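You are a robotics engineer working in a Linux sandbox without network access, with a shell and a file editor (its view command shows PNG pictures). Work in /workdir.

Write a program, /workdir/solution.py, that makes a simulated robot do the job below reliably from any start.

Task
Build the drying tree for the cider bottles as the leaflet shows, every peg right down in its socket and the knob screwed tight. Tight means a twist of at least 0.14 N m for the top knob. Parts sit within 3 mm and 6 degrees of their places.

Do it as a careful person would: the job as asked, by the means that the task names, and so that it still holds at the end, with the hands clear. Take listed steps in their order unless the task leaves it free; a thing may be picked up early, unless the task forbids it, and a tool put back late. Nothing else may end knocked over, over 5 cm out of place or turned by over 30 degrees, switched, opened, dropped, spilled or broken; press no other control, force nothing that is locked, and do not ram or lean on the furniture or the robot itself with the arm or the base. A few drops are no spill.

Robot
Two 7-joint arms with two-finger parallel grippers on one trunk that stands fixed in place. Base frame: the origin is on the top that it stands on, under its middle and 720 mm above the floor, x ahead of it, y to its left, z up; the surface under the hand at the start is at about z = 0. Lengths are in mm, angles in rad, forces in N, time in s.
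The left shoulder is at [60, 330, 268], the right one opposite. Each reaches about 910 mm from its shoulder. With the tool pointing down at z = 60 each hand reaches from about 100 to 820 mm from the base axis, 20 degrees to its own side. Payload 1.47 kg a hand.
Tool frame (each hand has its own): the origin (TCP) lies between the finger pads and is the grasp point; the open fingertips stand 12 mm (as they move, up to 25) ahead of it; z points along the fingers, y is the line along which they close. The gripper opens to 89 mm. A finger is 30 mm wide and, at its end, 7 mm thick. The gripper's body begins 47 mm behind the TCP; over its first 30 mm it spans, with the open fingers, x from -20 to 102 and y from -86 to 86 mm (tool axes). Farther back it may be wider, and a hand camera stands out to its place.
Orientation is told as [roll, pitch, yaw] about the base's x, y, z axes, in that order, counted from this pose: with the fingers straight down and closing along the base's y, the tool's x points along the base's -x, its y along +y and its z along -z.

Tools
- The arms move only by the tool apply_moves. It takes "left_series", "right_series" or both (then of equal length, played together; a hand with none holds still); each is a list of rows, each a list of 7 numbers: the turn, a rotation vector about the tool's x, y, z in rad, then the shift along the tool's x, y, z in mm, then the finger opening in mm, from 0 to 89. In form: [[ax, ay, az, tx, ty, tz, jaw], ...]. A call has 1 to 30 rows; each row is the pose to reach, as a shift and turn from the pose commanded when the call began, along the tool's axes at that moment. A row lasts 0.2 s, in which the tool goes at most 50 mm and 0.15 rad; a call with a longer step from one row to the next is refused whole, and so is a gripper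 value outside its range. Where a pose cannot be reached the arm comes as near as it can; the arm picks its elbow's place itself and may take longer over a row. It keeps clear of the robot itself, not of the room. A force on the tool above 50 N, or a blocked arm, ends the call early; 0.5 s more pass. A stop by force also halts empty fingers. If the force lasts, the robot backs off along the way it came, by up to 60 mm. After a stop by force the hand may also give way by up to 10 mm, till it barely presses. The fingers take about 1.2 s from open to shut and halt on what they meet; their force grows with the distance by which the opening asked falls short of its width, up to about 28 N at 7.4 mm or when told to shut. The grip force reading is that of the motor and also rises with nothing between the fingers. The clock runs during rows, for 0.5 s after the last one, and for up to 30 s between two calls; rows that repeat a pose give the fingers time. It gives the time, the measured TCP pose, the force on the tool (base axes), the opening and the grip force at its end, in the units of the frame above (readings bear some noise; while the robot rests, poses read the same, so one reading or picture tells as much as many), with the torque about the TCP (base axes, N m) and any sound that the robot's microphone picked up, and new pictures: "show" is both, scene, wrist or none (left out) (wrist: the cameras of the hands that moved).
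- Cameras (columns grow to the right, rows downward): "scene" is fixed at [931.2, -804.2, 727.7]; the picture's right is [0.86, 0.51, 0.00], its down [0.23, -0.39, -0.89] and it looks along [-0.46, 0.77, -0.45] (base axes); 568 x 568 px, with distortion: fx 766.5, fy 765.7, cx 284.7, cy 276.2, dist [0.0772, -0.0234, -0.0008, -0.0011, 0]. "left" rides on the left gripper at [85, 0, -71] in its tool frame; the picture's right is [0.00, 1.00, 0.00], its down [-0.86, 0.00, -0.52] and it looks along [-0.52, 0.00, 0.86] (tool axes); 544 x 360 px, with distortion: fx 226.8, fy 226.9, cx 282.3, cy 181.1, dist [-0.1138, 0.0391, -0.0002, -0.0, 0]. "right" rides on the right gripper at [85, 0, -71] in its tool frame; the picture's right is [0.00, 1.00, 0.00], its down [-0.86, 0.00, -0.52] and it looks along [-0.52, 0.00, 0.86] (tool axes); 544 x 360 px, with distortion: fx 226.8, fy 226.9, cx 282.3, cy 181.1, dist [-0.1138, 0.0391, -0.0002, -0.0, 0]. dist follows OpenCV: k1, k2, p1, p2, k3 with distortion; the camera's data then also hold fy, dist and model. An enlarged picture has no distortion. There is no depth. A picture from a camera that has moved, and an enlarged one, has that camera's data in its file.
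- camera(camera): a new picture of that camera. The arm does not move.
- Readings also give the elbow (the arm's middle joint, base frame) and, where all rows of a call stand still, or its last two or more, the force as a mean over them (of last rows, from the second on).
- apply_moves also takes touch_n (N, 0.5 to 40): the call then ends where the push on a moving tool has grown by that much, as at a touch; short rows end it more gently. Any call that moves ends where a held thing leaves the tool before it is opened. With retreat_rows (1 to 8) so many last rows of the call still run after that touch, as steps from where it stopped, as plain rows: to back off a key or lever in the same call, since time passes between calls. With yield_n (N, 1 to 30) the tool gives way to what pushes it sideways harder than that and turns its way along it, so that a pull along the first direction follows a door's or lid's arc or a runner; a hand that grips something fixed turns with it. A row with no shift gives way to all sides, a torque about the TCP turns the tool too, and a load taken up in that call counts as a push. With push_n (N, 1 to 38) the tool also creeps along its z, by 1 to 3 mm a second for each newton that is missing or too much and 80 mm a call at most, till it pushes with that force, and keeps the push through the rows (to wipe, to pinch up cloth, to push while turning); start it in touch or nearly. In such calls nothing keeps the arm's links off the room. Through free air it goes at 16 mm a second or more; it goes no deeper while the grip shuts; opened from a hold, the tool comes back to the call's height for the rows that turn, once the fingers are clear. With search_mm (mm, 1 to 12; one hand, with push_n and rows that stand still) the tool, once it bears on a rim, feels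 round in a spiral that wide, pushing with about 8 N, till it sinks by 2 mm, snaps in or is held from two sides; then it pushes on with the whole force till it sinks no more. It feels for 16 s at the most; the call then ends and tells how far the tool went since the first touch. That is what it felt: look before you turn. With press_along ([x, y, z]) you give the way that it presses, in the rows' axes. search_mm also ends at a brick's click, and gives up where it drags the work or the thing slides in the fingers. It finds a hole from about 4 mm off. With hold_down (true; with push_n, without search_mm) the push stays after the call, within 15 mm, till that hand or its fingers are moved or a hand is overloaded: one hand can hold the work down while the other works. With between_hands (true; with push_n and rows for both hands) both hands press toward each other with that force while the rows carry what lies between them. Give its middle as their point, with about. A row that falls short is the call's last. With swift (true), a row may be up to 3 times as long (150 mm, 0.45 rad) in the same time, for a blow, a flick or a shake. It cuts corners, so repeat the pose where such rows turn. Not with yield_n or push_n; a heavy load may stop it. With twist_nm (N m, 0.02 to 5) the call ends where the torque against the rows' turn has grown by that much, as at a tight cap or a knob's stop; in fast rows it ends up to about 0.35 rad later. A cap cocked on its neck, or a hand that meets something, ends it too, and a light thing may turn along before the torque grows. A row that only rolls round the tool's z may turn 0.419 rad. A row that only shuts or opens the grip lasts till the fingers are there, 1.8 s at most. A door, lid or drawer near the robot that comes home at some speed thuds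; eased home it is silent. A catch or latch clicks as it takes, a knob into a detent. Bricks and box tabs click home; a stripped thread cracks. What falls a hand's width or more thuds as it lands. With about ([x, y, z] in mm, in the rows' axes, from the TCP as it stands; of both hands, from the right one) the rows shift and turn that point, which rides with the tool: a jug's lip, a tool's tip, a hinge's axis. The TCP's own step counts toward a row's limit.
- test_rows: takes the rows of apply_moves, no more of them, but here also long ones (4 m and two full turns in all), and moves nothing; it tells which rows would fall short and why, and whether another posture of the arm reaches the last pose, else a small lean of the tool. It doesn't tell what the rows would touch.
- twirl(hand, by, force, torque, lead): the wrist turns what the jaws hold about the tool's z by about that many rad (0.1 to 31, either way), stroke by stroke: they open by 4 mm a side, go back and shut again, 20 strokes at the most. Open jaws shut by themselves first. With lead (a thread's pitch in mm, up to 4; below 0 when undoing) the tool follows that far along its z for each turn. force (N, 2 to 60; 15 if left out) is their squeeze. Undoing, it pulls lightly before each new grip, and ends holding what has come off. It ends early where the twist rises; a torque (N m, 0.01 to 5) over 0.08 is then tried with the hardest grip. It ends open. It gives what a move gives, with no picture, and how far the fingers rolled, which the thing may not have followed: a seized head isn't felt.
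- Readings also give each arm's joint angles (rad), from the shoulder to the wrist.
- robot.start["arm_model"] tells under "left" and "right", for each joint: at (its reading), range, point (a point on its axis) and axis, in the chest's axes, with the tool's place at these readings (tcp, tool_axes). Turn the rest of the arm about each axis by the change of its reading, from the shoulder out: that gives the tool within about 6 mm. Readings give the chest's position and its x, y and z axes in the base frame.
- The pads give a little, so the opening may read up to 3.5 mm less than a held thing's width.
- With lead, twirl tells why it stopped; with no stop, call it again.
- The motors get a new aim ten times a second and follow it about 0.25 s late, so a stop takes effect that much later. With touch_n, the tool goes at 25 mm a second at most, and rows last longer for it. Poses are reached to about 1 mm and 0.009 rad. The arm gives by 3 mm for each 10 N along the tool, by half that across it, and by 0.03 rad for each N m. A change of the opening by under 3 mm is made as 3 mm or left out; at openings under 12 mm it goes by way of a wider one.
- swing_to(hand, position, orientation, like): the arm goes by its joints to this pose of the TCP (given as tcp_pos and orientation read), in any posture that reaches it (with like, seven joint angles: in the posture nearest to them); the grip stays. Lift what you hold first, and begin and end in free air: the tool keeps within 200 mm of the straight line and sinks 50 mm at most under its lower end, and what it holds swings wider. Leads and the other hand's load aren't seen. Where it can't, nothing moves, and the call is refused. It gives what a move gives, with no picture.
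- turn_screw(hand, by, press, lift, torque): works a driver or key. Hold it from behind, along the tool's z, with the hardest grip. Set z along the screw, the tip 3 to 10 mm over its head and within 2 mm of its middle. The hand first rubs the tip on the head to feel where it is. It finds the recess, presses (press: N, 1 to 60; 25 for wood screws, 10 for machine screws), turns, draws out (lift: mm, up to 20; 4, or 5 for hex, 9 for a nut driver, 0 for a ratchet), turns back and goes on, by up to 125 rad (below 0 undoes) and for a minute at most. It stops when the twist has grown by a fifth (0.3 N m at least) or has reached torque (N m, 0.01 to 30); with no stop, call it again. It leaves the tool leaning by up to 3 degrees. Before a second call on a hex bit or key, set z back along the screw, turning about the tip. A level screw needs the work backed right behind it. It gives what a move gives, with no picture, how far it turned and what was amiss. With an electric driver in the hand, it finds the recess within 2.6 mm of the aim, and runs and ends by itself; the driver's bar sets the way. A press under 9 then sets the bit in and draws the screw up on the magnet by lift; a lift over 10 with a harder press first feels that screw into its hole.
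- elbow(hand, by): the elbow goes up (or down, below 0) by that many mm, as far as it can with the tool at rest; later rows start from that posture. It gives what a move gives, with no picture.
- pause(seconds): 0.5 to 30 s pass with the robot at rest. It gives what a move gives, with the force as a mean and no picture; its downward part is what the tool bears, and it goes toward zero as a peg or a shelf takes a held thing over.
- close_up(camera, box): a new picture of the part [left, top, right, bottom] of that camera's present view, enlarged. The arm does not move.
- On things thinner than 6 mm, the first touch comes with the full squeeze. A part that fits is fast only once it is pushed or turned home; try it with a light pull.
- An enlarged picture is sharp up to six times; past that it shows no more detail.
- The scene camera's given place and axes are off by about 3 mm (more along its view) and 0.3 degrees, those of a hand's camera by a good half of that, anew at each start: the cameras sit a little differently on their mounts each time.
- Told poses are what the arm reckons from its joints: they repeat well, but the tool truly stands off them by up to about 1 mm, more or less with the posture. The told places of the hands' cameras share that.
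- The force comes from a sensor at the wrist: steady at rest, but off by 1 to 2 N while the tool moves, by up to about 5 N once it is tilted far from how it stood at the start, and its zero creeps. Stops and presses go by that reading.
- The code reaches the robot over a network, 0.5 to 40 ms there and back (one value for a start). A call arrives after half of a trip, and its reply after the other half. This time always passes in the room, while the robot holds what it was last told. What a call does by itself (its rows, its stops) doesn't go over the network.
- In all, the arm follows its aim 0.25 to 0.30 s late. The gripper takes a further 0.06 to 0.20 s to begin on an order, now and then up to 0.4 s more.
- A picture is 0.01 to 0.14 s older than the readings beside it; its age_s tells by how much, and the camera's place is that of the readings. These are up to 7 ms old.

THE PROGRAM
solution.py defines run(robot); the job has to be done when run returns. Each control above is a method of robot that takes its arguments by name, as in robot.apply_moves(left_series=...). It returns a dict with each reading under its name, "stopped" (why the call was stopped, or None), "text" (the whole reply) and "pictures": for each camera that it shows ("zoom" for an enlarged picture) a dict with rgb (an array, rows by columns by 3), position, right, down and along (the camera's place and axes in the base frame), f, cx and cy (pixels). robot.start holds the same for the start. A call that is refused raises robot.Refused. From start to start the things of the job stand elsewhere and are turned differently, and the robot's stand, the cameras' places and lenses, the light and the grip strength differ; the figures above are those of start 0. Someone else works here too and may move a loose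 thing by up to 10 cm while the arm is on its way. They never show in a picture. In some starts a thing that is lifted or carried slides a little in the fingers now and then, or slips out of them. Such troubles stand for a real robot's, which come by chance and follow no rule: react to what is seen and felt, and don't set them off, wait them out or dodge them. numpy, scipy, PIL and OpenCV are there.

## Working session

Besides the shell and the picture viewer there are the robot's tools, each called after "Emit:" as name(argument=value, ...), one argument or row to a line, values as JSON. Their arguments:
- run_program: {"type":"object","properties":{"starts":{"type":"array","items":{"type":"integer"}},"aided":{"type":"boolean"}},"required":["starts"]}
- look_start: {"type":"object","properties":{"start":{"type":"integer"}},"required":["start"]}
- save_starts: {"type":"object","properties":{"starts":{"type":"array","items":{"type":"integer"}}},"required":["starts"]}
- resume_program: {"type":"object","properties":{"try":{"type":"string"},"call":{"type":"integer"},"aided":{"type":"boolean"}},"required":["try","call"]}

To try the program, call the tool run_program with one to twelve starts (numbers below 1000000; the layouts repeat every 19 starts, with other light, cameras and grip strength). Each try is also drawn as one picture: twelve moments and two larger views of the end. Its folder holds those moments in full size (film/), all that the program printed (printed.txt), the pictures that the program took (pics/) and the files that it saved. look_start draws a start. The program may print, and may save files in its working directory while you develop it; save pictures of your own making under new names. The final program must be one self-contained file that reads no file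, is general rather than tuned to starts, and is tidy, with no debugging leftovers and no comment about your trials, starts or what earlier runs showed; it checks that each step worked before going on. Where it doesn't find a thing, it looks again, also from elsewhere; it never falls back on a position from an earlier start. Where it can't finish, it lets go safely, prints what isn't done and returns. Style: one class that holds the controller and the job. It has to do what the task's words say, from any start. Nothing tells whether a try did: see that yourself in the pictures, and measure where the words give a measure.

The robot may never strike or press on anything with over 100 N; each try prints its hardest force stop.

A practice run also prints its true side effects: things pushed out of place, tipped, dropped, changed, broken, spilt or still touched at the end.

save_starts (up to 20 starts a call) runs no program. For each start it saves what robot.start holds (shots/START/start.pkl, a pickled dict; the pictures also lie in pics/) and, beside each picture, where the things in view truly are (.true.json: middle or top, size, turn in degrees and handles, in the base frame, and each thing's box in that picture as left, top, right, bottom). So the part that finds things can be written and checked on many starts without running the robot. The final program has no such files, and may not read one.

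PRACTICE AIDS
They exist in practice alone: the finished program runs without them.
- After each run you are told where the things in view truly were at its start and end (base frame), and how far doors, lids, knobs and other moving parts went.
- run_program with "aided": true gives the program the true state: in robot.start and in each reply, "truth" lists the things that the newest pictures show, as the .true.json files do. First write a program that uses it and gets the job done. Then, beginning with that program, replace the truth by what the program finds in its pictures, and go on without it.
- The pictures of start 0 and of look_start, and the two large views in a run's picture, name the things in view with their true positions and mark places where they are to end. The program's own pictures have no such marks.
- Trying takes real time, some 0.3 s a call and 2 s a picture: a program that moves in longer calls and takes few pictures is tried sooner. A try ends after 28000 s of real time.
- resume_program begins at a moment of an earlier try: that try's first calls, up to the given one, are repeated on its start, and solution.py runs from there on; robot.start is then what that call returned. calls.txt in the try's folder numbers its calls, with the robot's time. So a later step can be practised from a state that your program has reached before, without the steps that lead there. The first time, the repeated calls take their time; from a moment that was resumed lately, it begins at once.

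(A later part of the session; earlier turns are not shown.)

Emit:
run_program(
  starts=[171,184,172,173,174,175,176,177],
  aided=true,
)

```text
start 171: the program ran to its end; ended at 767 s after 409 calls; force stops 0; side effects: none; picture: runs/039_start171/film.png
truly, at the start (base frame, mm): drip dish middle [292.0, 221.0, 35.0], turned 170.0 degrees; red tier middle [390.0, -150.0, 68.0], turned 82.0 degrees; green tier middle [291.0, 669.0, 63.0], turned -170.0 degrees; bottle peg middle [239.0, -95.0, 66.0], turned 77.0 degrees; bottle peg middle [251.0, -45.0, 66.0], turned 77.0 degrees; bottle peg middle [263.0, 6.0, 66.0], turned 77.0 degrees; bottle peg middle [188.0, -83.0, 66.0], turned 77.0 degrees; bottle peg middle [200.0, -33.0, 66.0], turned 77.0 degrees; bottle peg middle [212.0, 18.0, 66.0], turned 77.0 degrees; bottle peg middle [313.0, 405.0, 66.0], turned 87.0 degrees; bottle peg middle [316.0, 457.0, 66.0], turned 87.0 degrees; bottle peg middle [318.0, 509.0, 66.0], turned 87.0 degrees; bottle peg middle [261.0, 408.0, 66.0], turned 87.0 degrees; bottle peg middle [264.0, 460.0, 66.0], turned 87.0 degrees; bottle peg middle [267.0, 512.0, 66.0], turned 87.0 degrees; top knob middle [440.0, 601.0, 18.0], turned 54.0 degrees
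truly, at the end (base frame, mm): drip dish middle [292.0, 221.0, 35.0], turned 170.0 degrees; red tier middle [292.0, 221.0, 118.0], turned 110.0 degrees; green tier middle [292.0, 221.0, 228.0], turned 80.0 degrees; bottle peg middle [342.0, 179.0, 235.0], turned 101.0 degrees; bottle peg middle [280.0, 156.0, 235.0], turned 74.0 degrees; bottle peg middle [302.0, 287.0, 235.0], turned 176.0 degrees; bottle peg middle [355.0, 209.0, 121.0], turned 170.0 degrees; bottle peg middle [250.0, 172.0, 121.0], turned 85.0 degrees; bottle peg middle [230.0, 198.0, 235.0], turned 94.0 degrees; bottle peg middle [228.0, 232.0, 121.0], turned 107.0 degrees; bottle peg middle [334.0, 270.0, 121.0], turned 84.0 degrees; bottle peg middle [353.0, 244.0, 236.0], turned 55.0 degrees; bottle peg middle [242.0, 263.0, 235.0], turned 74.0 degrees; bottle peg middle [314.0, 160.0, 121.0], turned -36.0 degrees; bottle peg middle [270.0, 282.0, 121.0], turned 75.0 degrees; top knob middle [292.0, 221.0, 298.0], turned 140.0 degrees
The tree is built.
calls 409 t 766.7 cpu 72

start 184: the program ran to its end; ended at 918 s after 514 calls; force stops 0; side effects: tree peg6 is still touched; picture: runs/039_start184/film.png
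truly, at the start (base frame, mm): drip dish middle [258.0, 290.0, 35.0], turned -90.0 degrees; red tier middle [464.0, 33.0, 68.0], turned 18.0 degrees; green tier middle [483.0, 465.0, 63.0], turned 91.0 degrees; bottle peg middle [258.0, -56.0, 66.0], turned 106.0 degrees; bottle peg middle [244.0, -6.0, 66.0], turned 106.0 degrees; bottle peg middle [230.0, 44.0, 66.0], turned 106.0 degrees; bottle peg middle [208.0, -70.0, 66.0], turned 106.0 degrees; bottle peg middle [194.0, -20.0, 66.0], turned 106.0 degrees; bottle peg middle [180.0, 30.0, 66.0], turned 106.0 degrees; bottle peg middle [249.0, 483.0, 66.0], turned 86.0 degrees; bottle peg middle [253.0, 535.0, 66.0], turned 86.0 degrees; bottle peg middle [256.0, 587.0, 66.0], turned 86.0 degrees; bottle peg middle [197.0, 486.0, 66.0], turned 86.0 degrees; bottle peg middle [201.0, 538.0, 66.0], turned 86.0 degrees; bottle peg middle [204.0, 590.0, 66.0], turned 86.0 degrees; top knob middle [465.0, 569.0, 18.0], turned 101.0 degrees
truly, at the end (base frame, mm): drip dish middle [242.0, 291.0, 35.0], turned -84.0 degrees; red tier middle [243.0, 292.0, 118.0], turned 33.0 degrees; green tier middle [245.0, 295.0, 228.0], turned 58.0 degrees; bottle peg middle [297.0, 328.0, 120.0], turned 148.0 degrees; bottle peg middle [189.0, 258.0, 123.0], turned 124.0 degrees; bottle peg middle [300.0, 263.0, 121.0], turned 116.0 degrees; bottle peg middle [276.0, 237.0, 237.0], turned 109.0 degrees; bottle peg middle [210.0, 240.0, 238.0], turned 117.0 degrees; bottle peg middle [182.0, 299.0, 239.0], turned -3.0 degrees; bottle peg middle [185.0, 322.0, 122.0], turned 153.0 degrees; bottle peg middle [310.0, 293.0, 235.0], turned 14.0 degrees; bottle peg middle [280.0, 350.0, 234.0], turned 58.0 degrees; bottle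 peg middle [240.0, 357.0, 120.0], turned 56.0 degrees; bottle peg middle [214.0, 352.0, 236.0], turned 28.0 degrees; bottle peg middle [246.0, 228.0, 123.0], turned -7.0 degrees; top knob middle [247.0, 297.0, 299.0], turned 179.0 degrees
Setback: the right hand did not get through (out of reach)
Setback: can't line up the peg 3 with the green
The tree is built.
calls 514 t 918.1 cpu 85

start 172: the program ran to its end; ended at 826 s after 438 calls; force stops 0; side effects: none; picture: runs/039_start172/film.png
truly, at the start (base frame, mm): drip dish middle [344.0, 94.0, 35.0], turned -132.0 degrees; red tier middle [270.0, -194.0, 68.0], turned -68.0 degrees; green tier middle [581.0, 35.0, 63.0], turned -130.0 degrees; bottle peg middle [91.0, -146.0, 66.0], turned 32.0 degrees; bottle peg middle [135.0, -118.0, 66.0], turned 32.0 degrees; bottle peg middle [179.0, -90.0, 66.0], turned 32.0 degrees; bottle peg middle [63.0, -102.0, 66.0], turned 32.0 degrees; bottle peg middle [107.0, -74.0, 66.0], turned 32.0 degrees; bottle peg middle [151.0, -46.0, 66.0], turned 32.0 degrees; bottle peg middle [510.0, 213.0, 66.0], turned 68.0 degrees; bottle peg middle [529.0, 261.0, 66.0], turned 68.0 degrees; bottle peg middle [549.0, 309.0, 66.0], turned 68.0 degrees; bottle peg middle [462.0, 232.0, 66.0], turned 68.0 degrees; bottle peg middle [481.0, 280.0, 66.0], turned 68.0 degrees; bottle peg middle [501.0, 328.0, 66.0], turned 68.0 degrees; top knob middle [778.0, 249.0, 18.0], turned 18.0 degrees
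truly, at the end (base frame, mm): drip dish middle [344.0, 94.0, 35.0], turned -132.0 degrees; red tier middle [344.0, 94.0, 118.0], turned -13.0 degrees; green tier middle [344.0, 94.0, 228.0], turned -162.0 degrees; bottle peg middle [300.0, 47.0, 121.0], turned 11.0 degrees; bottle peg middle [407.0, 80.0, 121.0], turned 77.0 degrees; bottle peg middle [392.0, 50.0, 235.0], turned 15.0 degrees; bottle peg middle [329.0, 30.0, 235.0], turned 35.0 degrees; bottle peg middle [294.0, 138.0, 235.0], turned 81.0 degrees; bottle peg middle [281.0, 110.0, 121.0], turned 77.0 degrees; bottle peg middle [406.0, 114.0, 236.0], turned 83.0 degrees; bottle peg middle [388.0, 142.0, 121.0], turned 83.0 degrees; bottle peg middle [282.0, 75.0, 236.0], turned 14.0 degrees; bottle peg middle [325.0, 156.0, 121.0], turned 107.0 degrees; bottle peg middle [363.0, 33.0, 121.0], turned -8.0 degrees; bottle peg middle [358.0, 158.0, 236.0], turned 78.0 degrees; top knob middle [344.0, 94.0, 298.0], turned -42.0 degrees
The tree is built.
calls 438 t 826.0 cpu 87

start 173: the program ran to its end; ended at 791 s after 399 calls; force stops 0; side effects: none; picture: runs/039_start173/film.png
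truly, at the start (base frame, mm): drip dish middle [342.0, 107.0, 35.0], turned -144.0 degrees; red tier middle [294.0, -175.0, 68.0], turned -69.0 degrees; green tier middle [653.0, 153.0, 63.0], turned 165.0 degrees; bottle peg middle [150.0, -130.0, 66.0], turned 54.0 degrees; bottle peg middle [180.0, -88.0, 66.0], turned 54.0 degrees; bottle peg middle [211.0, -46.0, 66.0], turned 54.0 degrees; bottle peg middle [108.0, -99.0, 66.0], turned 54.0 degrees; bottle peg middle [138.0, -57.0, 66.0], turned 54.0 degrees; bottle peg middle [169.0, -15.0, 66.0], turned 54.0 degrees; bottle peg middle [523.0, 243.0, 66.0], turned 25.0 degrees; bottle peg middle [570.0, 266.0, 66.0], turned 25.0 degrees; bottle peg middle [617.0, 288.0, 66.0], turned 25.0 degrees; bottle peg middle [501.0, 290.0, 66.0], turned 25.0 degrees; bottle peg middle [548.0, 313.0, 66.0], turned 25.0 degrees; bottle peg middle [595.0, 335.0, 66.0], turned 25.0 degrees; top knob middle [696.0, 367.0, 18.0], turned 76.0 degrees
truly, at the end (base frame, mm): drip dish middle [342.0, 107.0, 35.0], turned -144.0 degrees; red tier middle [342.0, 107.0, 118.0], turned -25.0 degrees; green tier middle [341.0, 107.0, 228.0], turned 125.0 degrees; bottle peg middle [289.0, 69.0, 121.0], turned 34.0 degrees; bottle peg middle [304.0, 161.0, 235.0], turned 82.0 degrees; bottle peg middle [380.0, 54.0, 235.0], turned -12.0 degrees; bottle peg middle [313.0, 47.0, 235.0], turned 62.0 degrees; bottle peg middle [275.0, 102.0, 235.0], turned 66.0 degrees; bottle peg middle [283.0, 134.0, 121.0], turned 65.0 degrees; bottle peg middle [336.0, 171.0, 121.0], turned 59.0 degrees; bottle peg middle [394.0, 144.0, 121.0], turned 36.0 degrees; bottle peg middle [400.0, 80.0, 121.0], turned 10.0 degrees; bottle peg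 middle [406.0, 113.0, 235.0], turned 5.0 degrees; bottle peg middle [368.0, 166.0, 236.0], turned 2.0 degrees; bottle peg middle [348.0, 43.0, 121.0], turned -19.0 degrees; top knob middle [341.0, 107.0, 298.0], turned -175.0 degrees
The tree is built.
calls 399 t 791.3 cpu 79

start 174: the program ran to its end; ended at 782 s after 409 calls; force stops 0; side effects: none; picture: runs/039_start174/film.png
truly, at the start (base frame, mm): drip dish middle [428.0, 40.0, 35.0], turned 134.0 degrees; red tier middle [188.0, -134.0, 68.0], turned 1.0 degrees; green tier middle [638.0, 126.0, 63.0], turned -71.0 degrees; bottle peg middle [127.0, 4.0, 66.0], turned 43.0 degrees; bottle peg middle [166.0, 40.0, 66.0], turned 43.0 degrees; bottle peg middle [204.0, 75.0, 66.0], turned 43.0 degrees; bottle peg middle [92.0, 43.0, 66.0], turned 43.0 degrees; bottle peg middle [130.0, 78.0, 66.0], turned 43.0 degrees; bottle peg middle [169.0, 113.0, 66.0], turned 43.0 degrees; bottle peg middle [552.0, 291.0, 66.0], turned 12.0 degrees; bottle peg middle [603.0, 302.0, 66.0], turned 12.0 degrees; bottle peg middle [654.0, 313.0, 66.0], turned 12.0 degrees; bottle peg middle [541.0, 342.0, 66.0], turned 12.0 degrees; bottle peg middle [592.0, 353.0, 66.0], turned 12.0 degrees; bottle peg middle [643.0, 364.0, 66.0], turned 12.0 degrees; top knob middle [760.0, 230.0, 18.0], turned 32.0 degrees
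truly, at the end (base frame, mm): drip dish middle [428.0, 40.0, 35.0], turned 134.0 degrees; red tier middle [428.0, 40.0, 118.0], turned 73.0 degrees; green tier middle [428.0, 40.0, 228.0], turned -75.0 degrees; bottle peg middle [365.0, 58.0, 235.0], turned 69.0 degrees; bottle peg middle [381.0, -6.0, 235.0], turned 42.0 degrees; bottle peg middle [492.0, 23.0, 235.0], turned -98.0 degrees; bottle peg middle [473.0, -7.0, 121.0], turned 43.0 degrees; bottle peg middle [384.0, 87.0, 121.0], turned 43.0 degrees; bottle peg middle [444.0, -24.0, 235.0], turned -14.0 degrees; bottle peg middle [413.0, 102.0, 236.0], turned 15.0 degrees; bottle peg middle [491.0, 55.0, 121.0], turned 14.0 degrees; bottle peg middle [447.0, 102.0, 121.0], turned 38.0 degrees; bottle peg middle [410.0, -22.0, 121.0], turned -17.0 degrees; bottle peg middle [366.0, 24.0, 121.0], turned -76.0 degrees; bottle peg middle [474.0, 85.0, 236.0], turned -20.0 degrees; top knob middle [428.0, 40.0, 298.0], turned 44.0 degrees
The tree is built.
calls 409 t 781.7 cpu 73

start 175: the program ran to its end; ended at 809 s after 420 calls; force stops 0; side effects: none; picture: runs/039_start175/film.png
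truly, at the start (base frame, mm): drip dish middle [411.0, 157.0, 35.0], turned -50.0 degrees; red tier middle [284.0, -91.0, 68.0], turned 155.0 degrees; green tier middle [690.0, 427.0, 63.0], turned -21.0 degrees; bottle peg middle [119.0, 25.0, 66.0], turned 14.0 degrees; bottle peg middle [170.0, 37.0, 66.0], turned 14.0 degrees; bottle peg middle [220.0, 49.0, 66.0], turned 14.0 degrees; bottle peg middle [107.0, 75.0, 66.0], turned 14.0 degrees; bottle peg middle [158.0, 88.0, 66.0], turned 14.0 degrees; bottle peg middle [208.0, 100.0, 66.0], turned 14.0 degrees; bottle peg middle [476.0, 421.0, 66.0], turned 48.0 degrees; bottle peg middle [511.0, 460.0, 66.0], turned 48.0 degrees; bottle peg middle [546.0, 498.0, 66.0], turned 48.0 degrees; bottle peg middle [438.0, 456.0, 66.0], turned 48.0 degrees; bottle peg middle [473.0, 495.0, 66.0], turned 48.0 degrees; bottle peg middle [508.0, 533.0, 66.0], turned 48.0 degrees; top knob middle [663.0, 287.0, 18.0], turned 27.0 degrees
truly, at the end (base frame, mm): drip dish middle [411.0, 157.0, 35.0], turned -50.0 degrees; red tier middle [411.0, 157.0, 118.0], turned -171.0 degrees; green tier middle [411.0, 157.0, 228.0], turned -79.0 degrees; bottle peg middle [389.0, 96.0, 121.0], turned 69.0 degrees; bottle peg middle [361.0, 114.0, 235.0], turned -11.0 degrees; bottle peg middle [473.0, 134.0, 235.0], turned -30.0 degrees; bottle peg middle [348.0, 147.0, 121.0], turned 45.0 degrees; bottle peg middle [370.0, 207.0, 121.0], turned -86.0 degrees; bottle peg middle [349.0, 179.0, 235.0], turned 48.0 degrees; bottle peg middle [475.0, 167.0, 121.0], turned 9.0 degrees; bottle peg middle [399.0, 221.0, 235.0], turned 65.0 degrees; bottle peg middle [452.0, 107.0, 121.0], turned 40.0 degrees; bottle peg middle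 [422.0, 93.0, 235.0], turned -15.0 degrees; bottle peg middle [435.0, 217.0, 121.0], turned 34.0 degrees; bottle peg middle [460.0, 199.0, 236.0], turned 40.0 degrees; top knob middle [411.0, 157.0, 298.0], turned 11.0 degrees
The tree is built.
calls 420 t 808.7 cpu 82

start 176: the program ran to its end; ended at 821 s after 413 calls; force stops 0; side effects: none; picture: runs/039_start176/film.png
truly, at the start (base frame, mm): drip dish middle [416.0, 66.0, 35.0], turned -126.0 degrees; red tier middle [329.0, -200.0, 68.0], turned 38.0 degrees; green tier middle [639.0, 185.0, 63.0], turned 175.0 degrees; bottle peg middle [158.0, -134.0, 66.0], turned 57.0 degrees; bottle peg middle [186.0, -90.0, 66.0], turned 57.0 degrees; bottle peg middle [215.0, -47.0, 66.0], turned 57.0 degrees; bottle peg middle [114.0, -105.0, 66.0], turned 57.0 degrees; bottle peg middle [143.0, -62.0, 66.0], turned 57.0 degrees; bottle peg middle [171.0, -18.0, 66.0], turned 57.0 degrees; bottle peg middle [520.0, 319.0, 66.0], turned 26.0 degrees; bottle peg middle [567.0, 341.0, 66.0], turned 26.0 degrees; bottle peg middle [614.0, 364.0, 66.0], turned 26.0 degrees; bottle peg middle [497.0, 365.0, 66.0], turned 26.0 degrees; bottle peg middle [544.0, 388.0, 66.0], turned 26.0 degrees; bottle peg middle [591.0, 411.0, 66.0], turned 26.0 degrees; top knob middle [767.0, 287.0, 18.0], turned -37.0 degrees
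truly, at the end (base frame, mm): drip dish middle [458.0, 123.0, 35.0], turned -126.0 degrees; red tier middle [458.0, 123.0, 118.0], turned 54.0 degrees; green tier middle [458.0, 124.0, 228.0], turned 143.0 degrees; bottle peg middle [519.0, 150.0, 235.0], turned -155.0 degrees; bottle peg middle [406.0, 164.0, 235.0], turned 97.0 degrees; bottle peg middle [485.0, 64.0, 121.0], turned -3.0 degrees; bottle peg middle [467.0, 189.0, 235.0], turned 143.0 degrees; bottle peg middle [511.0, 83.0, 235.0], turned 134.0 degrees; bottle peg middle [395.0, 131.0, 121.0], turned 85.0 degrees; bottle peg middle [433.0, 182.0, 121.0], turned 51.0 degrees; bottle peg middle [450.0, 60.0, 236.0], turned -9.0 degrees; bottle peg middle [522.0, 116.0, 121.0], turned -41.0 degrees; bottle peg middle [497.0, 176.0, 121.0], turned 18.0 degrees; bottle peg middle [399.0, 98.0, 236.0], turned -13.0 degrees; bottle peg middle [420.0, 71.0, 121.0], turned -63.0 degrees; top knob middle [458.0, 124.0, 298.0], turned -7.0 degrees
Setback: the dish is not where it was
The tree is built.
calls 413 t 821.0 cpu 82

start 177: the program ran to its end; ended at 788 s after 393 calls; force stops 0; side effects: none; picture: runs/039_start177/film.png
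truly, at the start (base frame, mm): drip dish middle [392.0, 116.0, 35.0], turned 52.0 degrees; red tier middle [260.0, -221.0, 68.0], turned 60.0 degrees; green tier middle [676.0, 153.0, 63.0], turned -140.0 degrees; bottle peg middle [156.0, -88.0, 66.0], turned 27.0 degrees; bottle peg middle [202.0, -64.0, 66.0], turned 27.0 degrees; bottle peg middle [248.0, -40.0, 66.0], turned 27.0 degrees; bottle peg middle [132.0, -42.0, 66.0], turned 27.0 degrees; bottle peg middle [178.0, -18.0, 66.0], turned 27.0 degrees; bottle peg middle [224.0, 6.0, 66.0], turned 27.0 degrees; bottle peg middle [557.0, 295.0, 66.0], turned 26.0 degrees; bottle peg middle [603.0, 318.0, 66.0], turned 26.0 degrees; bottle peg middle [650.0, 341.0, 66.0], turned 26.0 degrees; bottle peg middle [534.0, 342.0, 66.0], turned 26.0 degrees; bottle peg middle [580.0, 365.0, 66.0], turned 26.0 degrees; bottle peg middle [627.0, 388.0, 66.0], turned 26.0 degrees; top knob middle [727.0, 275.0, 18.0], turned 93.0 degrees
truly, at the end (base frame, mm): drip dish middle [392.0, 116.0, 35.0], turned 52.0 degrees; red tier middle [392.0, 116.0, 118.0], turned 111.0 degrees; green tier middle [392.0, 116.0, 228.0], turned -159.0 degrees; bottle peg middle [456.0, 106.0, 121.0], turned 80.0 degrees; bottle peg middle [351.0, 66.0, 121.0], turned -14.0 degrees; bottle peg middle [328.0, 127.0, 121.0], turned 82.0 degrees; bottle peg middle [434.0, 166.0, 121.0], turned 116.0 degrees; bottle peg middle [341.0, 158.0, 235.0], turned 52.0 degrees; bottle peg middle [443.0, 74.0, 235.0], turned -3.0 degrees; bottle peg middle [415.0, 56.0, 121.0], turned 20.0 degrees; bottle peg middle [452.0, 139.0, 236.0], turned 21.0 degrees; bottle peg middle [380.0, 53.0, 236.0], turned -37.0 degrees; bottle peg middle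 [402.0, 180.0, 236.0], turned 47.0 degrees; bottle peg middle [370.0, 176.0, 121.0], turned 46.0 degrees; bottle peg middle [331.0, 95.0, 236.0], turned -47.0 degrees; top knob middle [392.0, 116.0, 298.0], turned -130.0 degrees
The tree is built.
calls 393 t 788.1 cpu 80
```

```bash
cd /workdir; grep -n -E 'FAIL|leant|blocked|REFUSED|leaflet|stopped' runs/039_start184/log.txt | cut -c1-300 | head -30; for s in 171 172 173 174 175 176 177; do echo $s $(grep -c -E 'leant|blocked' runs/039_start$s/log.txt) $(grep -c FAIL runs/039_start$s/log.txt); done
```

```text
10:  leaflet share 0.94 (array([ 90.61, 614.11,   0.  ]), np.float64(3.9207247583501927))
71:  55 78.3 apply r {'touch_n': 10} [257.4, 290.0, 144.1] [0.002, -0.011, -2.105] F [0.1, -1.2, 0.6] w 42.2 27.3 ['stopped in row 19 (right hand): TOUCH'] [ 1.25  0.72  0.02  1.26 -0.01  1.18  0.23]
104:  76 114.6 apply l {'touch_n': 16} [180.3, 336.4, 158.6] [0.564, -0.394, -2.964] F [0.9, 0.6, 0.9] w 11.6 27.4 ['stopped in row 22 (left hand): TOUCH'] [-0.37 -0.79 -0.34  2.91  0.15  1.54 -0.3 ]
140:98 FAIL in bring: the right hand did not get through (out of reach)
141:98 FAIL in put_peg: the right hand did not get through (out of reach)
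147:101 REFUSED swing_to it found no way there; nothing moved
157:  108 167.1 apply r {'touch_n': 16} [336.3, 246.9, 158.6] [-0.546, 0.299, -1.651] F [0.3, -1.8, 0.0] w 11.9 28.0 ['stopped in row 26 (right hand): TOUCH'] [ 0.84  0.7   0.12  1.34  0.57  1.24 -0.86]
194:  132 205.8 apply l {'touch_n': 16} [255.2, 378.3, 157.9] [0.335, -0.51, -2.166] F [0.3, 0.2, 1.6] w 11.9 28.1 ['stopped in row 24 (left hand): TOUCH'] [-0.77 -0.59  0.02  2.81  0.45  1.38  0.12]
230:  154 244.8 apply r {'touch_n': 16} [181.0, 244.3, 157.8] [0.335, 0.537, -1.976] F [0.0, 1.2, 0.3] w 11.9 28.1 ['stopped in row 26 (right hand): TOUCH'] [ 1.48  0.28 -0.01  2.04 -0.91  0.62  1.11]
271:  181 287.4 apply l {'touch_n': 16} [257.4, 200.3, 156.8] [-0.331, -0.522, 2.175] F [0.4, -0.9, 0.7] w 11.6 27.9 ['stopped in row 25 (left hand): TOUCH'] [ 0.88 -0.31  0.04  2.6  -0.35  1.38  0.02]
304:  202 320.0 apply l {'touch_n': 16} [335.6, 335.1, 157.9] [0.0, -0.6, -2.618] F [-0.3, 0.4, 1.3] w 11.9 28.2 ['stopped in row 25 (left hand): TOUCH'] [-0.14 -0.08 -0.04  2.35  0.19  1.45  0.26]
334:  221 345.9 apply l {'touch_n': 10} [257.1, 292.0, 260.6] [0.007, -0.007, 3.133] F [-0.4, -0.1, 1.2] w 42.2 26.6 ['stopped in row 18 (left hand): TOUCH'] [-0.17 -1.06  0.23  2.69  0.21  1.51 -0.08]
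361:  240 378.9 apply l {'touch_n': 4} [422.4, 84.0, 33.3] [-0.002, -0.307, 2.881] F [0.0, 0.1, 0.6] w 36.4 27.9 ['stopped in row 27 (left hand): TOUCH'] [0.55 0.41 0.01 2.07 0.1  0.95 0.23]
385:  257 400.6 apply l {'touch_n': 4} [257.5, 290.4, 321.7] [0.01, -0.003, -2.873] F [-0.3, -0.2, 1.1] w 36.4 27.9 ['stopped in row 7 (left hand): TOUCH'] [-0.61 -1.12  0.39  2.48  0.37  1.74 -0.09]
416:  286 607.0 twirl l {'by': 2.6} [258.5, 290.3, 314.2] [0.005, 0.011, 1.76] F [0.0, 0.1, 0.9] w 55.1 0.0 ['fingers rolled: 1.344', 'strokes: 3', 'stopped: the twist at the wrist rose to the torque asked for'] [ 0.45 -0.99 -0.15  2.52 -0.11  1.61 -1.02] the twist at the wrist rose to the torque as
471:  322 669.9 swing l  [252.3, 532.1, 246.4] [0.005, 0.004, -2.169] F [-0.2, -0.2, 0.4] w 36.4 0.1 ['the left upper arm leant on something, up to 14 N'] [-0.79 -0.7  -0.02  2.59 -0.01  1.25  0.17]
472:  323 670.8 swing l  [252.7, 532.1, 196.8] [0.005, 0.004, -2.169] F [0.4, -0.4, 0.8] w 36.4 0.0 ['the left upper arm leant on something, up to 12 N'] [-0.79 -0.66 -0.02  2.71 -0.01  1.09  0.17]
474:  324 671.8 apply l  [251.0, 532.9, 195.5] [0.0, 0.002, -2.171] F [-0.1, -0.3, 0.4] w 36.4 0.0 ['the left upper arm leant on something, up to 10 N'] [-0.79 -0.66 -0.02  2.71 -0.02  1.09  0.17]
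477:  326 673.1 apply l  [251.4, 532.2, 155.3] [-0.002, 0.002, -2.171] F [-0.5, -0.4, 0.5] w 36.4 0.0 ['the left upper arm leant on something, up to 10 N'] [-0.79 -0.59 -0.03  2.79 -0.02  0.94  0.17]
480:  328 674.0 apply l  [251.6, 532.5, 151.8] [-0.002, 0.002, -2.171] F [-0.6, -0.1, 0.3] w 36.4 0.0 ['the left upper arm leant on something, up to 9 N'] [-0.79 -0.59 -0.03  2.8  -0.02  0.93  0.17]
481:  329 676.5 apply l {'touch_n': 6} [251.2, 533.0, 110.6] [-0.002, 0.002, -2.173] F [-0.1, -0.2, 0.9] w 36.4 0.1 ['the left upper arm leant on something, up to 9 N'] [-0.79 -0.48 -0.03  2.86 -0.02  0.76  0.17]
482:  330 678.3 apply l  [251.5, 532.9, 110.7] [0.002, 0.007, -2.173] F [-0.1, -0.4, 0.3] w 11.9 27.6 ['the left upper arm leant on something, up to 6 N'] [-0.78 -0.49 -0.03  2.87 -0.02  0.75  0.17]
483:  331 679.6 apply l  [251.4, 532.1, 145.3] [0.002, 0.005, -2.173] F [-0.7, -0.2, 0.1] w 11.9 27.1 ['the left upper arm leant on something, up to 8 N'] [-0.78 -0.58 -0.03  2.81 -0.02  0.9   0.17]
484:  332 681.1 apply l  [252.1, 532.9, 249.9] [0.002, 0.005, -2.175] F [-0.4, -0.4, 0.2] w 11.9 27.6 ['the left upper arm leant on something, up to 15 N'] [-0.77 -0.7  -0.03  2.58 -0.02  1.26  0.18]
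486:  333 682.1 swing l  [252.5, 532.4, 290.3] [0.007, 0.007, -2.176] F [-0.3, -0.6, 0.7] w 11.9 27.8 ['the left upper arm leant on something, up to 10 N'] [-0.77 -0.7  -0.04  2.47 -0.02  1.37  0.18]
487:  334 683.3 swing l  [210.8, 389.2, 327.9] [0.551, -0.281, -2.271] F [0.5, -0.1, 1.5] w 11.9 28.0 ['the left upper arm leant on something, up to 17 N'] [-0.7  -1.01 -0.28  2.56  0.34  1.8   0.17]
489:  335 684.2 apply l  [211.7, 388.9, 328.4] [0.545, -0.295, -2.26] F [-0.1, -0.5, 1.5] w 11.9 27.7 ['the left upper arm leant on something, up to 10 N'] [-0.7  -1.   -0.27  2.55  0.34  1.81  0.18]
493:  337 685.9 swing l  [211.8, 388.9, 408.0] [0.551, -0.293, -2.262] F [-0.2, -0.1, 1.7] w 11.9 28.2 ['the left upper arm leant on something, up to 9 N'] [-0.66 -0.92 -0.27  2.29  0.39  1.95  0.28]
494:  338 687.6 swing l  [207.9, 289.1, 560.5] [-0.003, -0.002, -3.138] F [-0.7, 0.0, 0.4] w 11.9 27.7 ['the left upper arm leant on something, up to 6 N'] [ 0.25 -0.66  0.01  1.55  0.    2.25  0.26]
518:  359 712.6 swing l  [181.9, 379.8, 326.7] [0.548, 0.293, -3.012] F [0.2, -0.5, 1.5] w 11.6 28.2 ['the left upper arm leant on something, up to 11 N'] [-0.91 -1.13 -0.25  2.6   0.35  1.9  -0.87]
171 0 0
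172 0 0
173 0 0
174 0 0
175 0 0
176 0 1
177 0 0
```

View /workdir/runs/039_start184/film.png

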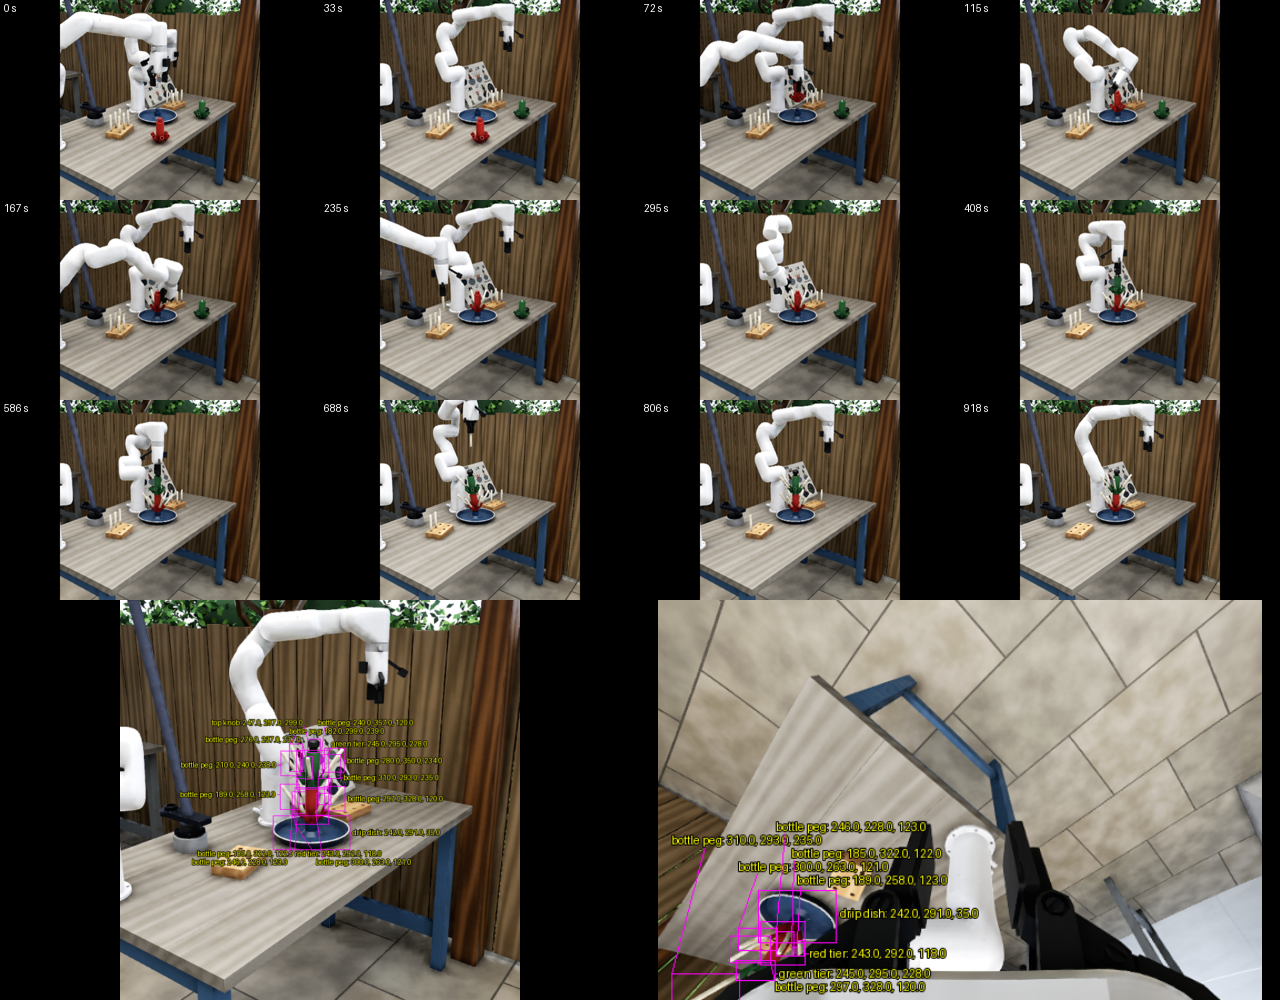

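```bash
cd /workdir; sed -n '128,150p' runs/039_start184/log.txt | cut -c1-260; echo ......; sed -n '420,475p' runs/039_start184/log.txt | cut -c1-230
```

```text
  91 139.9 apply r  [231.3, 44.2, 146.5] [-0.004, 0.0, -1.824] F [0.5, 0.1, -0.4] w 11.9 27.9 
  92 141.5 apply r  [230.6, 44.2, 251.8] [-0.004, 0.0, -1.822] F [0.3, -0.1, -0.3] w 11.9 27.9 
92 t=141.5 bring right peg 7 red
  93 145.2 swing l  [300.2, 569.6, 420.2] [0.003, 0.001, -2.362] F [0.6, 0.4, 0.4] w 36.0 0.0  [-2.7   0.7   2.41  1.86 -0.45  1.81  0.5 ]
  travel left cost -50.1 posture off 0.07
  94 148.8 swing r  [160.7, 234.0, 213.7] [-0.548, -0.29, 1.648] F [0.6, 0.3, -0.3] w 11.9 28.2  [ 1.17  0.19  0.4   2.   -0.86  0.82 -2.6 ]
  travel right cost 2.5 posture off 0.02
  95 149.7 apply r  [159.8, 233.3, 213.6] [-0.555, -0.293, 1.649] F [0.3, 0.5, -0.3] w 11.9 27.6 
  96 load peg 7 True shares [0.91 0.91] slid [-0.26  0.98  0.28] [ 0.23  0.02 -0.09] err [-0.03 -0.25 -0.67] yaw  tilt 35.7/36
  96 measure red True share 0.88 [257.86 289.09  49.88] yaw 29.6 moved [ 1.08 -0.06 -0.47] err [ 0.79 -0.86 -0.62] yaw -0.4 tilt 0.1/0
  97 150.8 apply r  [160.2, 233.1, 205.4] [-0.548, -0.291, 1.65] F [0.1, 0.2, -0.3] w 11.9 27.9 
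  98 151.6 apply r  [160.2, 233.0, 205.3] [-0.548, -0.291, 1.65] F [0.1, 0.2, -0.4] w 11.9 28.1 
98 FAIL in bring: the right hand did not get through (out of reach)
98 FAIL in put_peg: the right hand did not get through (out of reach)
98 t=151.6 back_out
  99 152.5 apply r  [161.2, 233.9, 212.7] [-0.548, -0.291, 1.65] F [0.3, 0.1, -0.6] w 11.9 27.8 
99 t=152.5 put_peg red
99 t=152.5 bring right peg 7 red
  100 153.8 swing r  [160.9, 233.6, 333.1] [-0.551, -0.293, 1.648] F [0.4, 0.2, -0.2] w 11.9 27.8  [ 1.14  0.07  0.45  1.82 -0.67  1.03 -2.84]
101 REFUSED swing_to it found no way there; nothing moved
  102 155.9 swing r  [278.3, 227.0, 307.6] [0.08, 0.026, -0.169] F [0.3, -0.2, -0.4] w 11.9 27.3  [ 0.96  0.38  0.29  1.35 -0.07  1.35 -1.73]
  103 158.0 swing r  [353.4, 233.2, 334.6] [-0.539, 0.292, -1.663] F [0.2, -0.6, -0.6] w 11.9 27.9  [ 0.81  0.68  0.1   0.89  0.54  1.65 -0.64]
  104 159.1 swing r  [352.8, 233.4, 215.4] [-0.539, 0.292, -1.66] F [0.1, -0.4, -0.2] w 11.9 28.1  [ 0.81  0.65  0.11  1.26  0.55  1.36 -0.81]
......
  289 measure knob True share 0.86 [256.83 289.6  280.6 ] yaw -65.6 moved [ 0.03 -0.15  0.44] err [-1.12 -0.39  0.6 ] yaw -0.6 tilt 0.2/0
289 t=609.7 put_peg green
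289 t=609.7 fetch peg 6 right -0.3
  290 614.0 apply r  [300.1, -570.0, 419.9] [0.002, -0.003, 2.358] F [0.2, -0.2, -0.1] w 35.7 0.0 
  291 616.2 swing l  [300.4, 571.0, 419.6] [0.0, 0.0, -2.356] F [0.0, -0.2, 0.8] w 70.4 0.1  [-0.76 -0.41 -0.02  1.89 -0.01  1.66  0.01]
  travel left cost -55.0 posture off 0.03
  292 617.2 swing r  [300.4, -569.6, 460.3] [0.002, -0.003, 2.358] F [0.1, 0.1, -0.2] w 35.7 0.1  [-0.73 -0.36 -0.04  1.72 -0.02  1.78  0.02]
  293 620.2 swing r  [179.5, 30.4, 246.8] [0.004, -0.3, -1.829] F [0.4, -0.3, -0.1] w 35.7 0.1  [ 1.22 -0.07  0.05  2.03 -0.02  1.48 -0.05]
  294 621.1 swing r  [179.4, 29.5, 196.1] [0.002, -0.302, -1.829] F [-0.1, -0.1, -0.1] w 35.7 0.1  [ 1.2  -0.02  0.06  2.13 -0.02  1.34 -0.04]
  travel right cost 0.0 posture off 0.06
  295 622.1 apply r  [180.2, 30.3, 197.4] [-0.002, -0.298, -1.824] F [0.1, -0.2, 0.1] w 35.7 0.1 
  296 measure rack 1 True share 0.80 [219.21 -13.11  -0.2 ] yaw -74.5 moved [ 0.74  0.37 -0.79] 
  296 lean peg 6 share 0.82 err [ 0.34 -0.94 -0.16] yaw  tilt 0.1/0
  297 623.6 apply r  [179.9, 29.8, 154.9] [-0.002, -0.302, -1.822] F [0.4, -0.6, -0.4] w 35.7 0.1 
  298 measure rack 1 True share 0.81 [219.09 -13.11   0.29] yaw -74.5 moved [-0.12 -0.    0.49] 
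  298 lean peg 6 share 0.76 err [ 0.23 -0.95  0.3 ] yaw  tilt 0.1/0
  299 624.5 apply r  [181.0, 30.1, 152.3] [-0.002, -0.302, -1.824] F [0.0, 0.0, -0.2] w 35.7 0.0 
  300 627.0 apply r {'touch_n': 6} [180.3, 30.1, 111.2] [-0.002, -0.302, -1.824] F [0.1, -0.4, -0.2] w 35.7 0.1 
  301 628.8 apply r  [180.4, 30.1, 111.1] [-0.002, -0.302, -1.824] F [0.2, -0.4, -0.2] w 11.9 28.6 
  302 630.1 apply r  [179.7, 29.9, 146.0] [-0.002, -0.302, -1.824] F [0.3, -0.2, -0.4] w 11.9 27.8 
  303 631.7 apply r  [180.4, 29.7, 251.6] [0.0, -0.297, -1.822] F [-0.2, 0.2, -0.2] w 11.9 28.2 
303 t=631.7 bring right peg 6 green
  304 635.5 swing l  [300.0, 570.1, 419.9] [-0.001, 0.002, -2.356] F [-0.1, -0.2, 0.5] w 70.4 0.0  [-2.7   0.7   2.41  1.86 -0.46  1.81  0.51]
  travel left cost -25.0 posture off 0.07
  305 637.5 swing r  [306.5, -23.1, 507.8] [-0.105, 0.248, -2.076] F [0.2, 0.1, -0.4] w 11.9 28.2  [ 0.85 -0.32 -0.04  1.62  0.15  1.63 -0.25]
  306 641.5 swing r  [151.8, 305.4, 458.8] [-0.527, -0.018, 2.658] F [-0.1, 0.2, -0.2] w 11.6 27.7  [ 1.57  0.24 -0.1   1.28 -0.17  1.13  2.  ]
  307 642.5 swing r  [146.5, 289.9, 328.0] [-0.3, 0.232, 2.622] F [-0.6, 0.0, -0.4] w 11.6 28.0  [ 1.55  0.38  0.01  1.33 -0.36  1.28  2.12]
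  travel right cost 2.3 posture off 0.02
  308 643.5 apply r  [146.4, 290.0, 329.5] [-0.302, 0.232, 2.621] F [0.0, -0.1, 0.1] w 11.6 27.9 
  309 load peg 6 True shares [0.87 0.87] slid [-0.16  0.86  0.53] [-0.09 -0.16 -0.04] err [-0.36 -0.61 -1.09] yaw  tilt 34.9/35
  309 measure green True share 0.81 [257.66 289.03 165.22] yaw -65.9 moved [ 0.81 -1.24  0.06] err [-0.22 -1.03 -0.28] yaw 0.1 tilt 0.1/0
  310 644.9 apply r  [148.3, 300.6, 329.0] [-0.307, 0.228, 2.527] F [0.2, 0.1, -0.3] w 11.6 28.0 
  311 load peg 6 True shares [0.88 0.89] slid [-0.37 -0.11 -0.37] [0.24 0.03 0.07] err [ 0.08 -0.73 -0.27] yaw  tilt 35.0/35
  311 measure green True share 0.84 [257.4  289.31 165.02] yaw -65.9 moved [-0.26  0.28 -0.2 ] err [-0.49 -0.77 -0.48] yaw 0.1 tilt 0.1/0
  312 646.3 apply r  [148.7, 301.2, 303.4] [-0.297, 0.234, 2.522] F [0.2, 0.0, -0.4] w 11.6 28.0 
312 t=646.3 push_down right 16
  313 652.3 apply r {'touch_n': 16} [170.2, 299.8, 272.8] [-0.304, 0.23, 2.522] F [-7.3, -1.9, 12.4] w 11.6 27.8 
  short -1.4
313 t=652.3 release right peg 6 green
  314 654.0 apply r  [170.4, 299.7, 272.8] [-0.304, 0.23, 2.522] F [-0.2, -0.4, 0.1] w 35.7 0.1 
  315 655.4 apply r  [147.3, 288.3, 340.9] [-0.295, 0.234, 2.526] F [0.3, 0.2, 0.0] w 35.7 0.0 
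  316 656.3 apply r  [140.3, 289.9, 351.8] [-0.305, 0.229, 2.523] F [-0.1, 0.1, 0.0] w 35.7 0.1 
  317 measure green True share 0.90 [257.29 289.27 164.54] yaw -65.1 moved [-0.12 -0.04 -0.48] err [-0.56 -1.74 -0.96] yaw -0.1 tilt 0.1/0
  317 sits True share 0.57 err [ 1.51 -2.02  0.91] yaw  tilt 34.9/37
317 t=656.3 put_peg green
317 t=656.3 fetch peg 3 left 0.0
  318 660.6 apply l  [300.4, 570.1, 419.8] [-0.001, 0.0, -2.358] F [0.1, -0.3, 0.7] w 36.4 0.0 
  319 661.6 swing r  [141.2, 289.8, 392.8] [-0.305, 0.227, 2.523] F [-0.3, 0.1, -0.4] w 35.7 0.1  [ 1.57  0.47  0.01  1.   -0.36  1.54  2.15]
  320 665.5 swing r  [300.0, -571.1, 419.7] [-0.002, -0.004, 2.355] F [0.0, -0.2, -0.2] w 35.7 0.1  [-0.76 -0.41 -0.02  1.89 -0.01  1.67  0.01]
  travel right cost -55.0 posture off 0.03
  321 666.5 swing l  [301.3, 569.9, 459.9] [-0.001, 0.002, -2.358] F [-0.3, -0.1, 0.4] w 36.4 0.1  [-2.6   0.66  2.39  1.7  -0.46  1.92  0.52]
  322 669.9 swing l  [252.3, 532.1, 246.4] [0.005, 0.004, -2.169] F [-0.2, -0.2, 0.4] w 36.4 0.1 ['the left upper arm leant on something, up to 14 N'] [-0.79 -0.7  -0.02  2.59 -0.01  1.25  0.17]
  323 670.8 swing l  [252.7, 532.1, 196.8] [0.005, 0.004, -2.169] F [0.4, -0.4, 0.8] w 36.4 0.0 ['the left upper arm leant on something, up to 12 N'] [-0.79 -0.66 -0.02  2.71 -0.01  1.09  0.17]
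  travel left cost 2.7 posture off 0.03
  324 671.8 apply l  [251.0, 532.9, 195.5] [0.0, 0.002, -2.171] F [-0.1, -0.3, 0.4] w 36.4 0.0 ['the left upper arm leant on something, up to 10 N'] [-0.79 -0.66 -0.02  2.71 -0.02  1.09  0.17]
  325 measure rack 0 True share 0.74 [225.73 534.91  -0.06] yaw -94.3 moved [0.07 0.45 0.2 ] 
```

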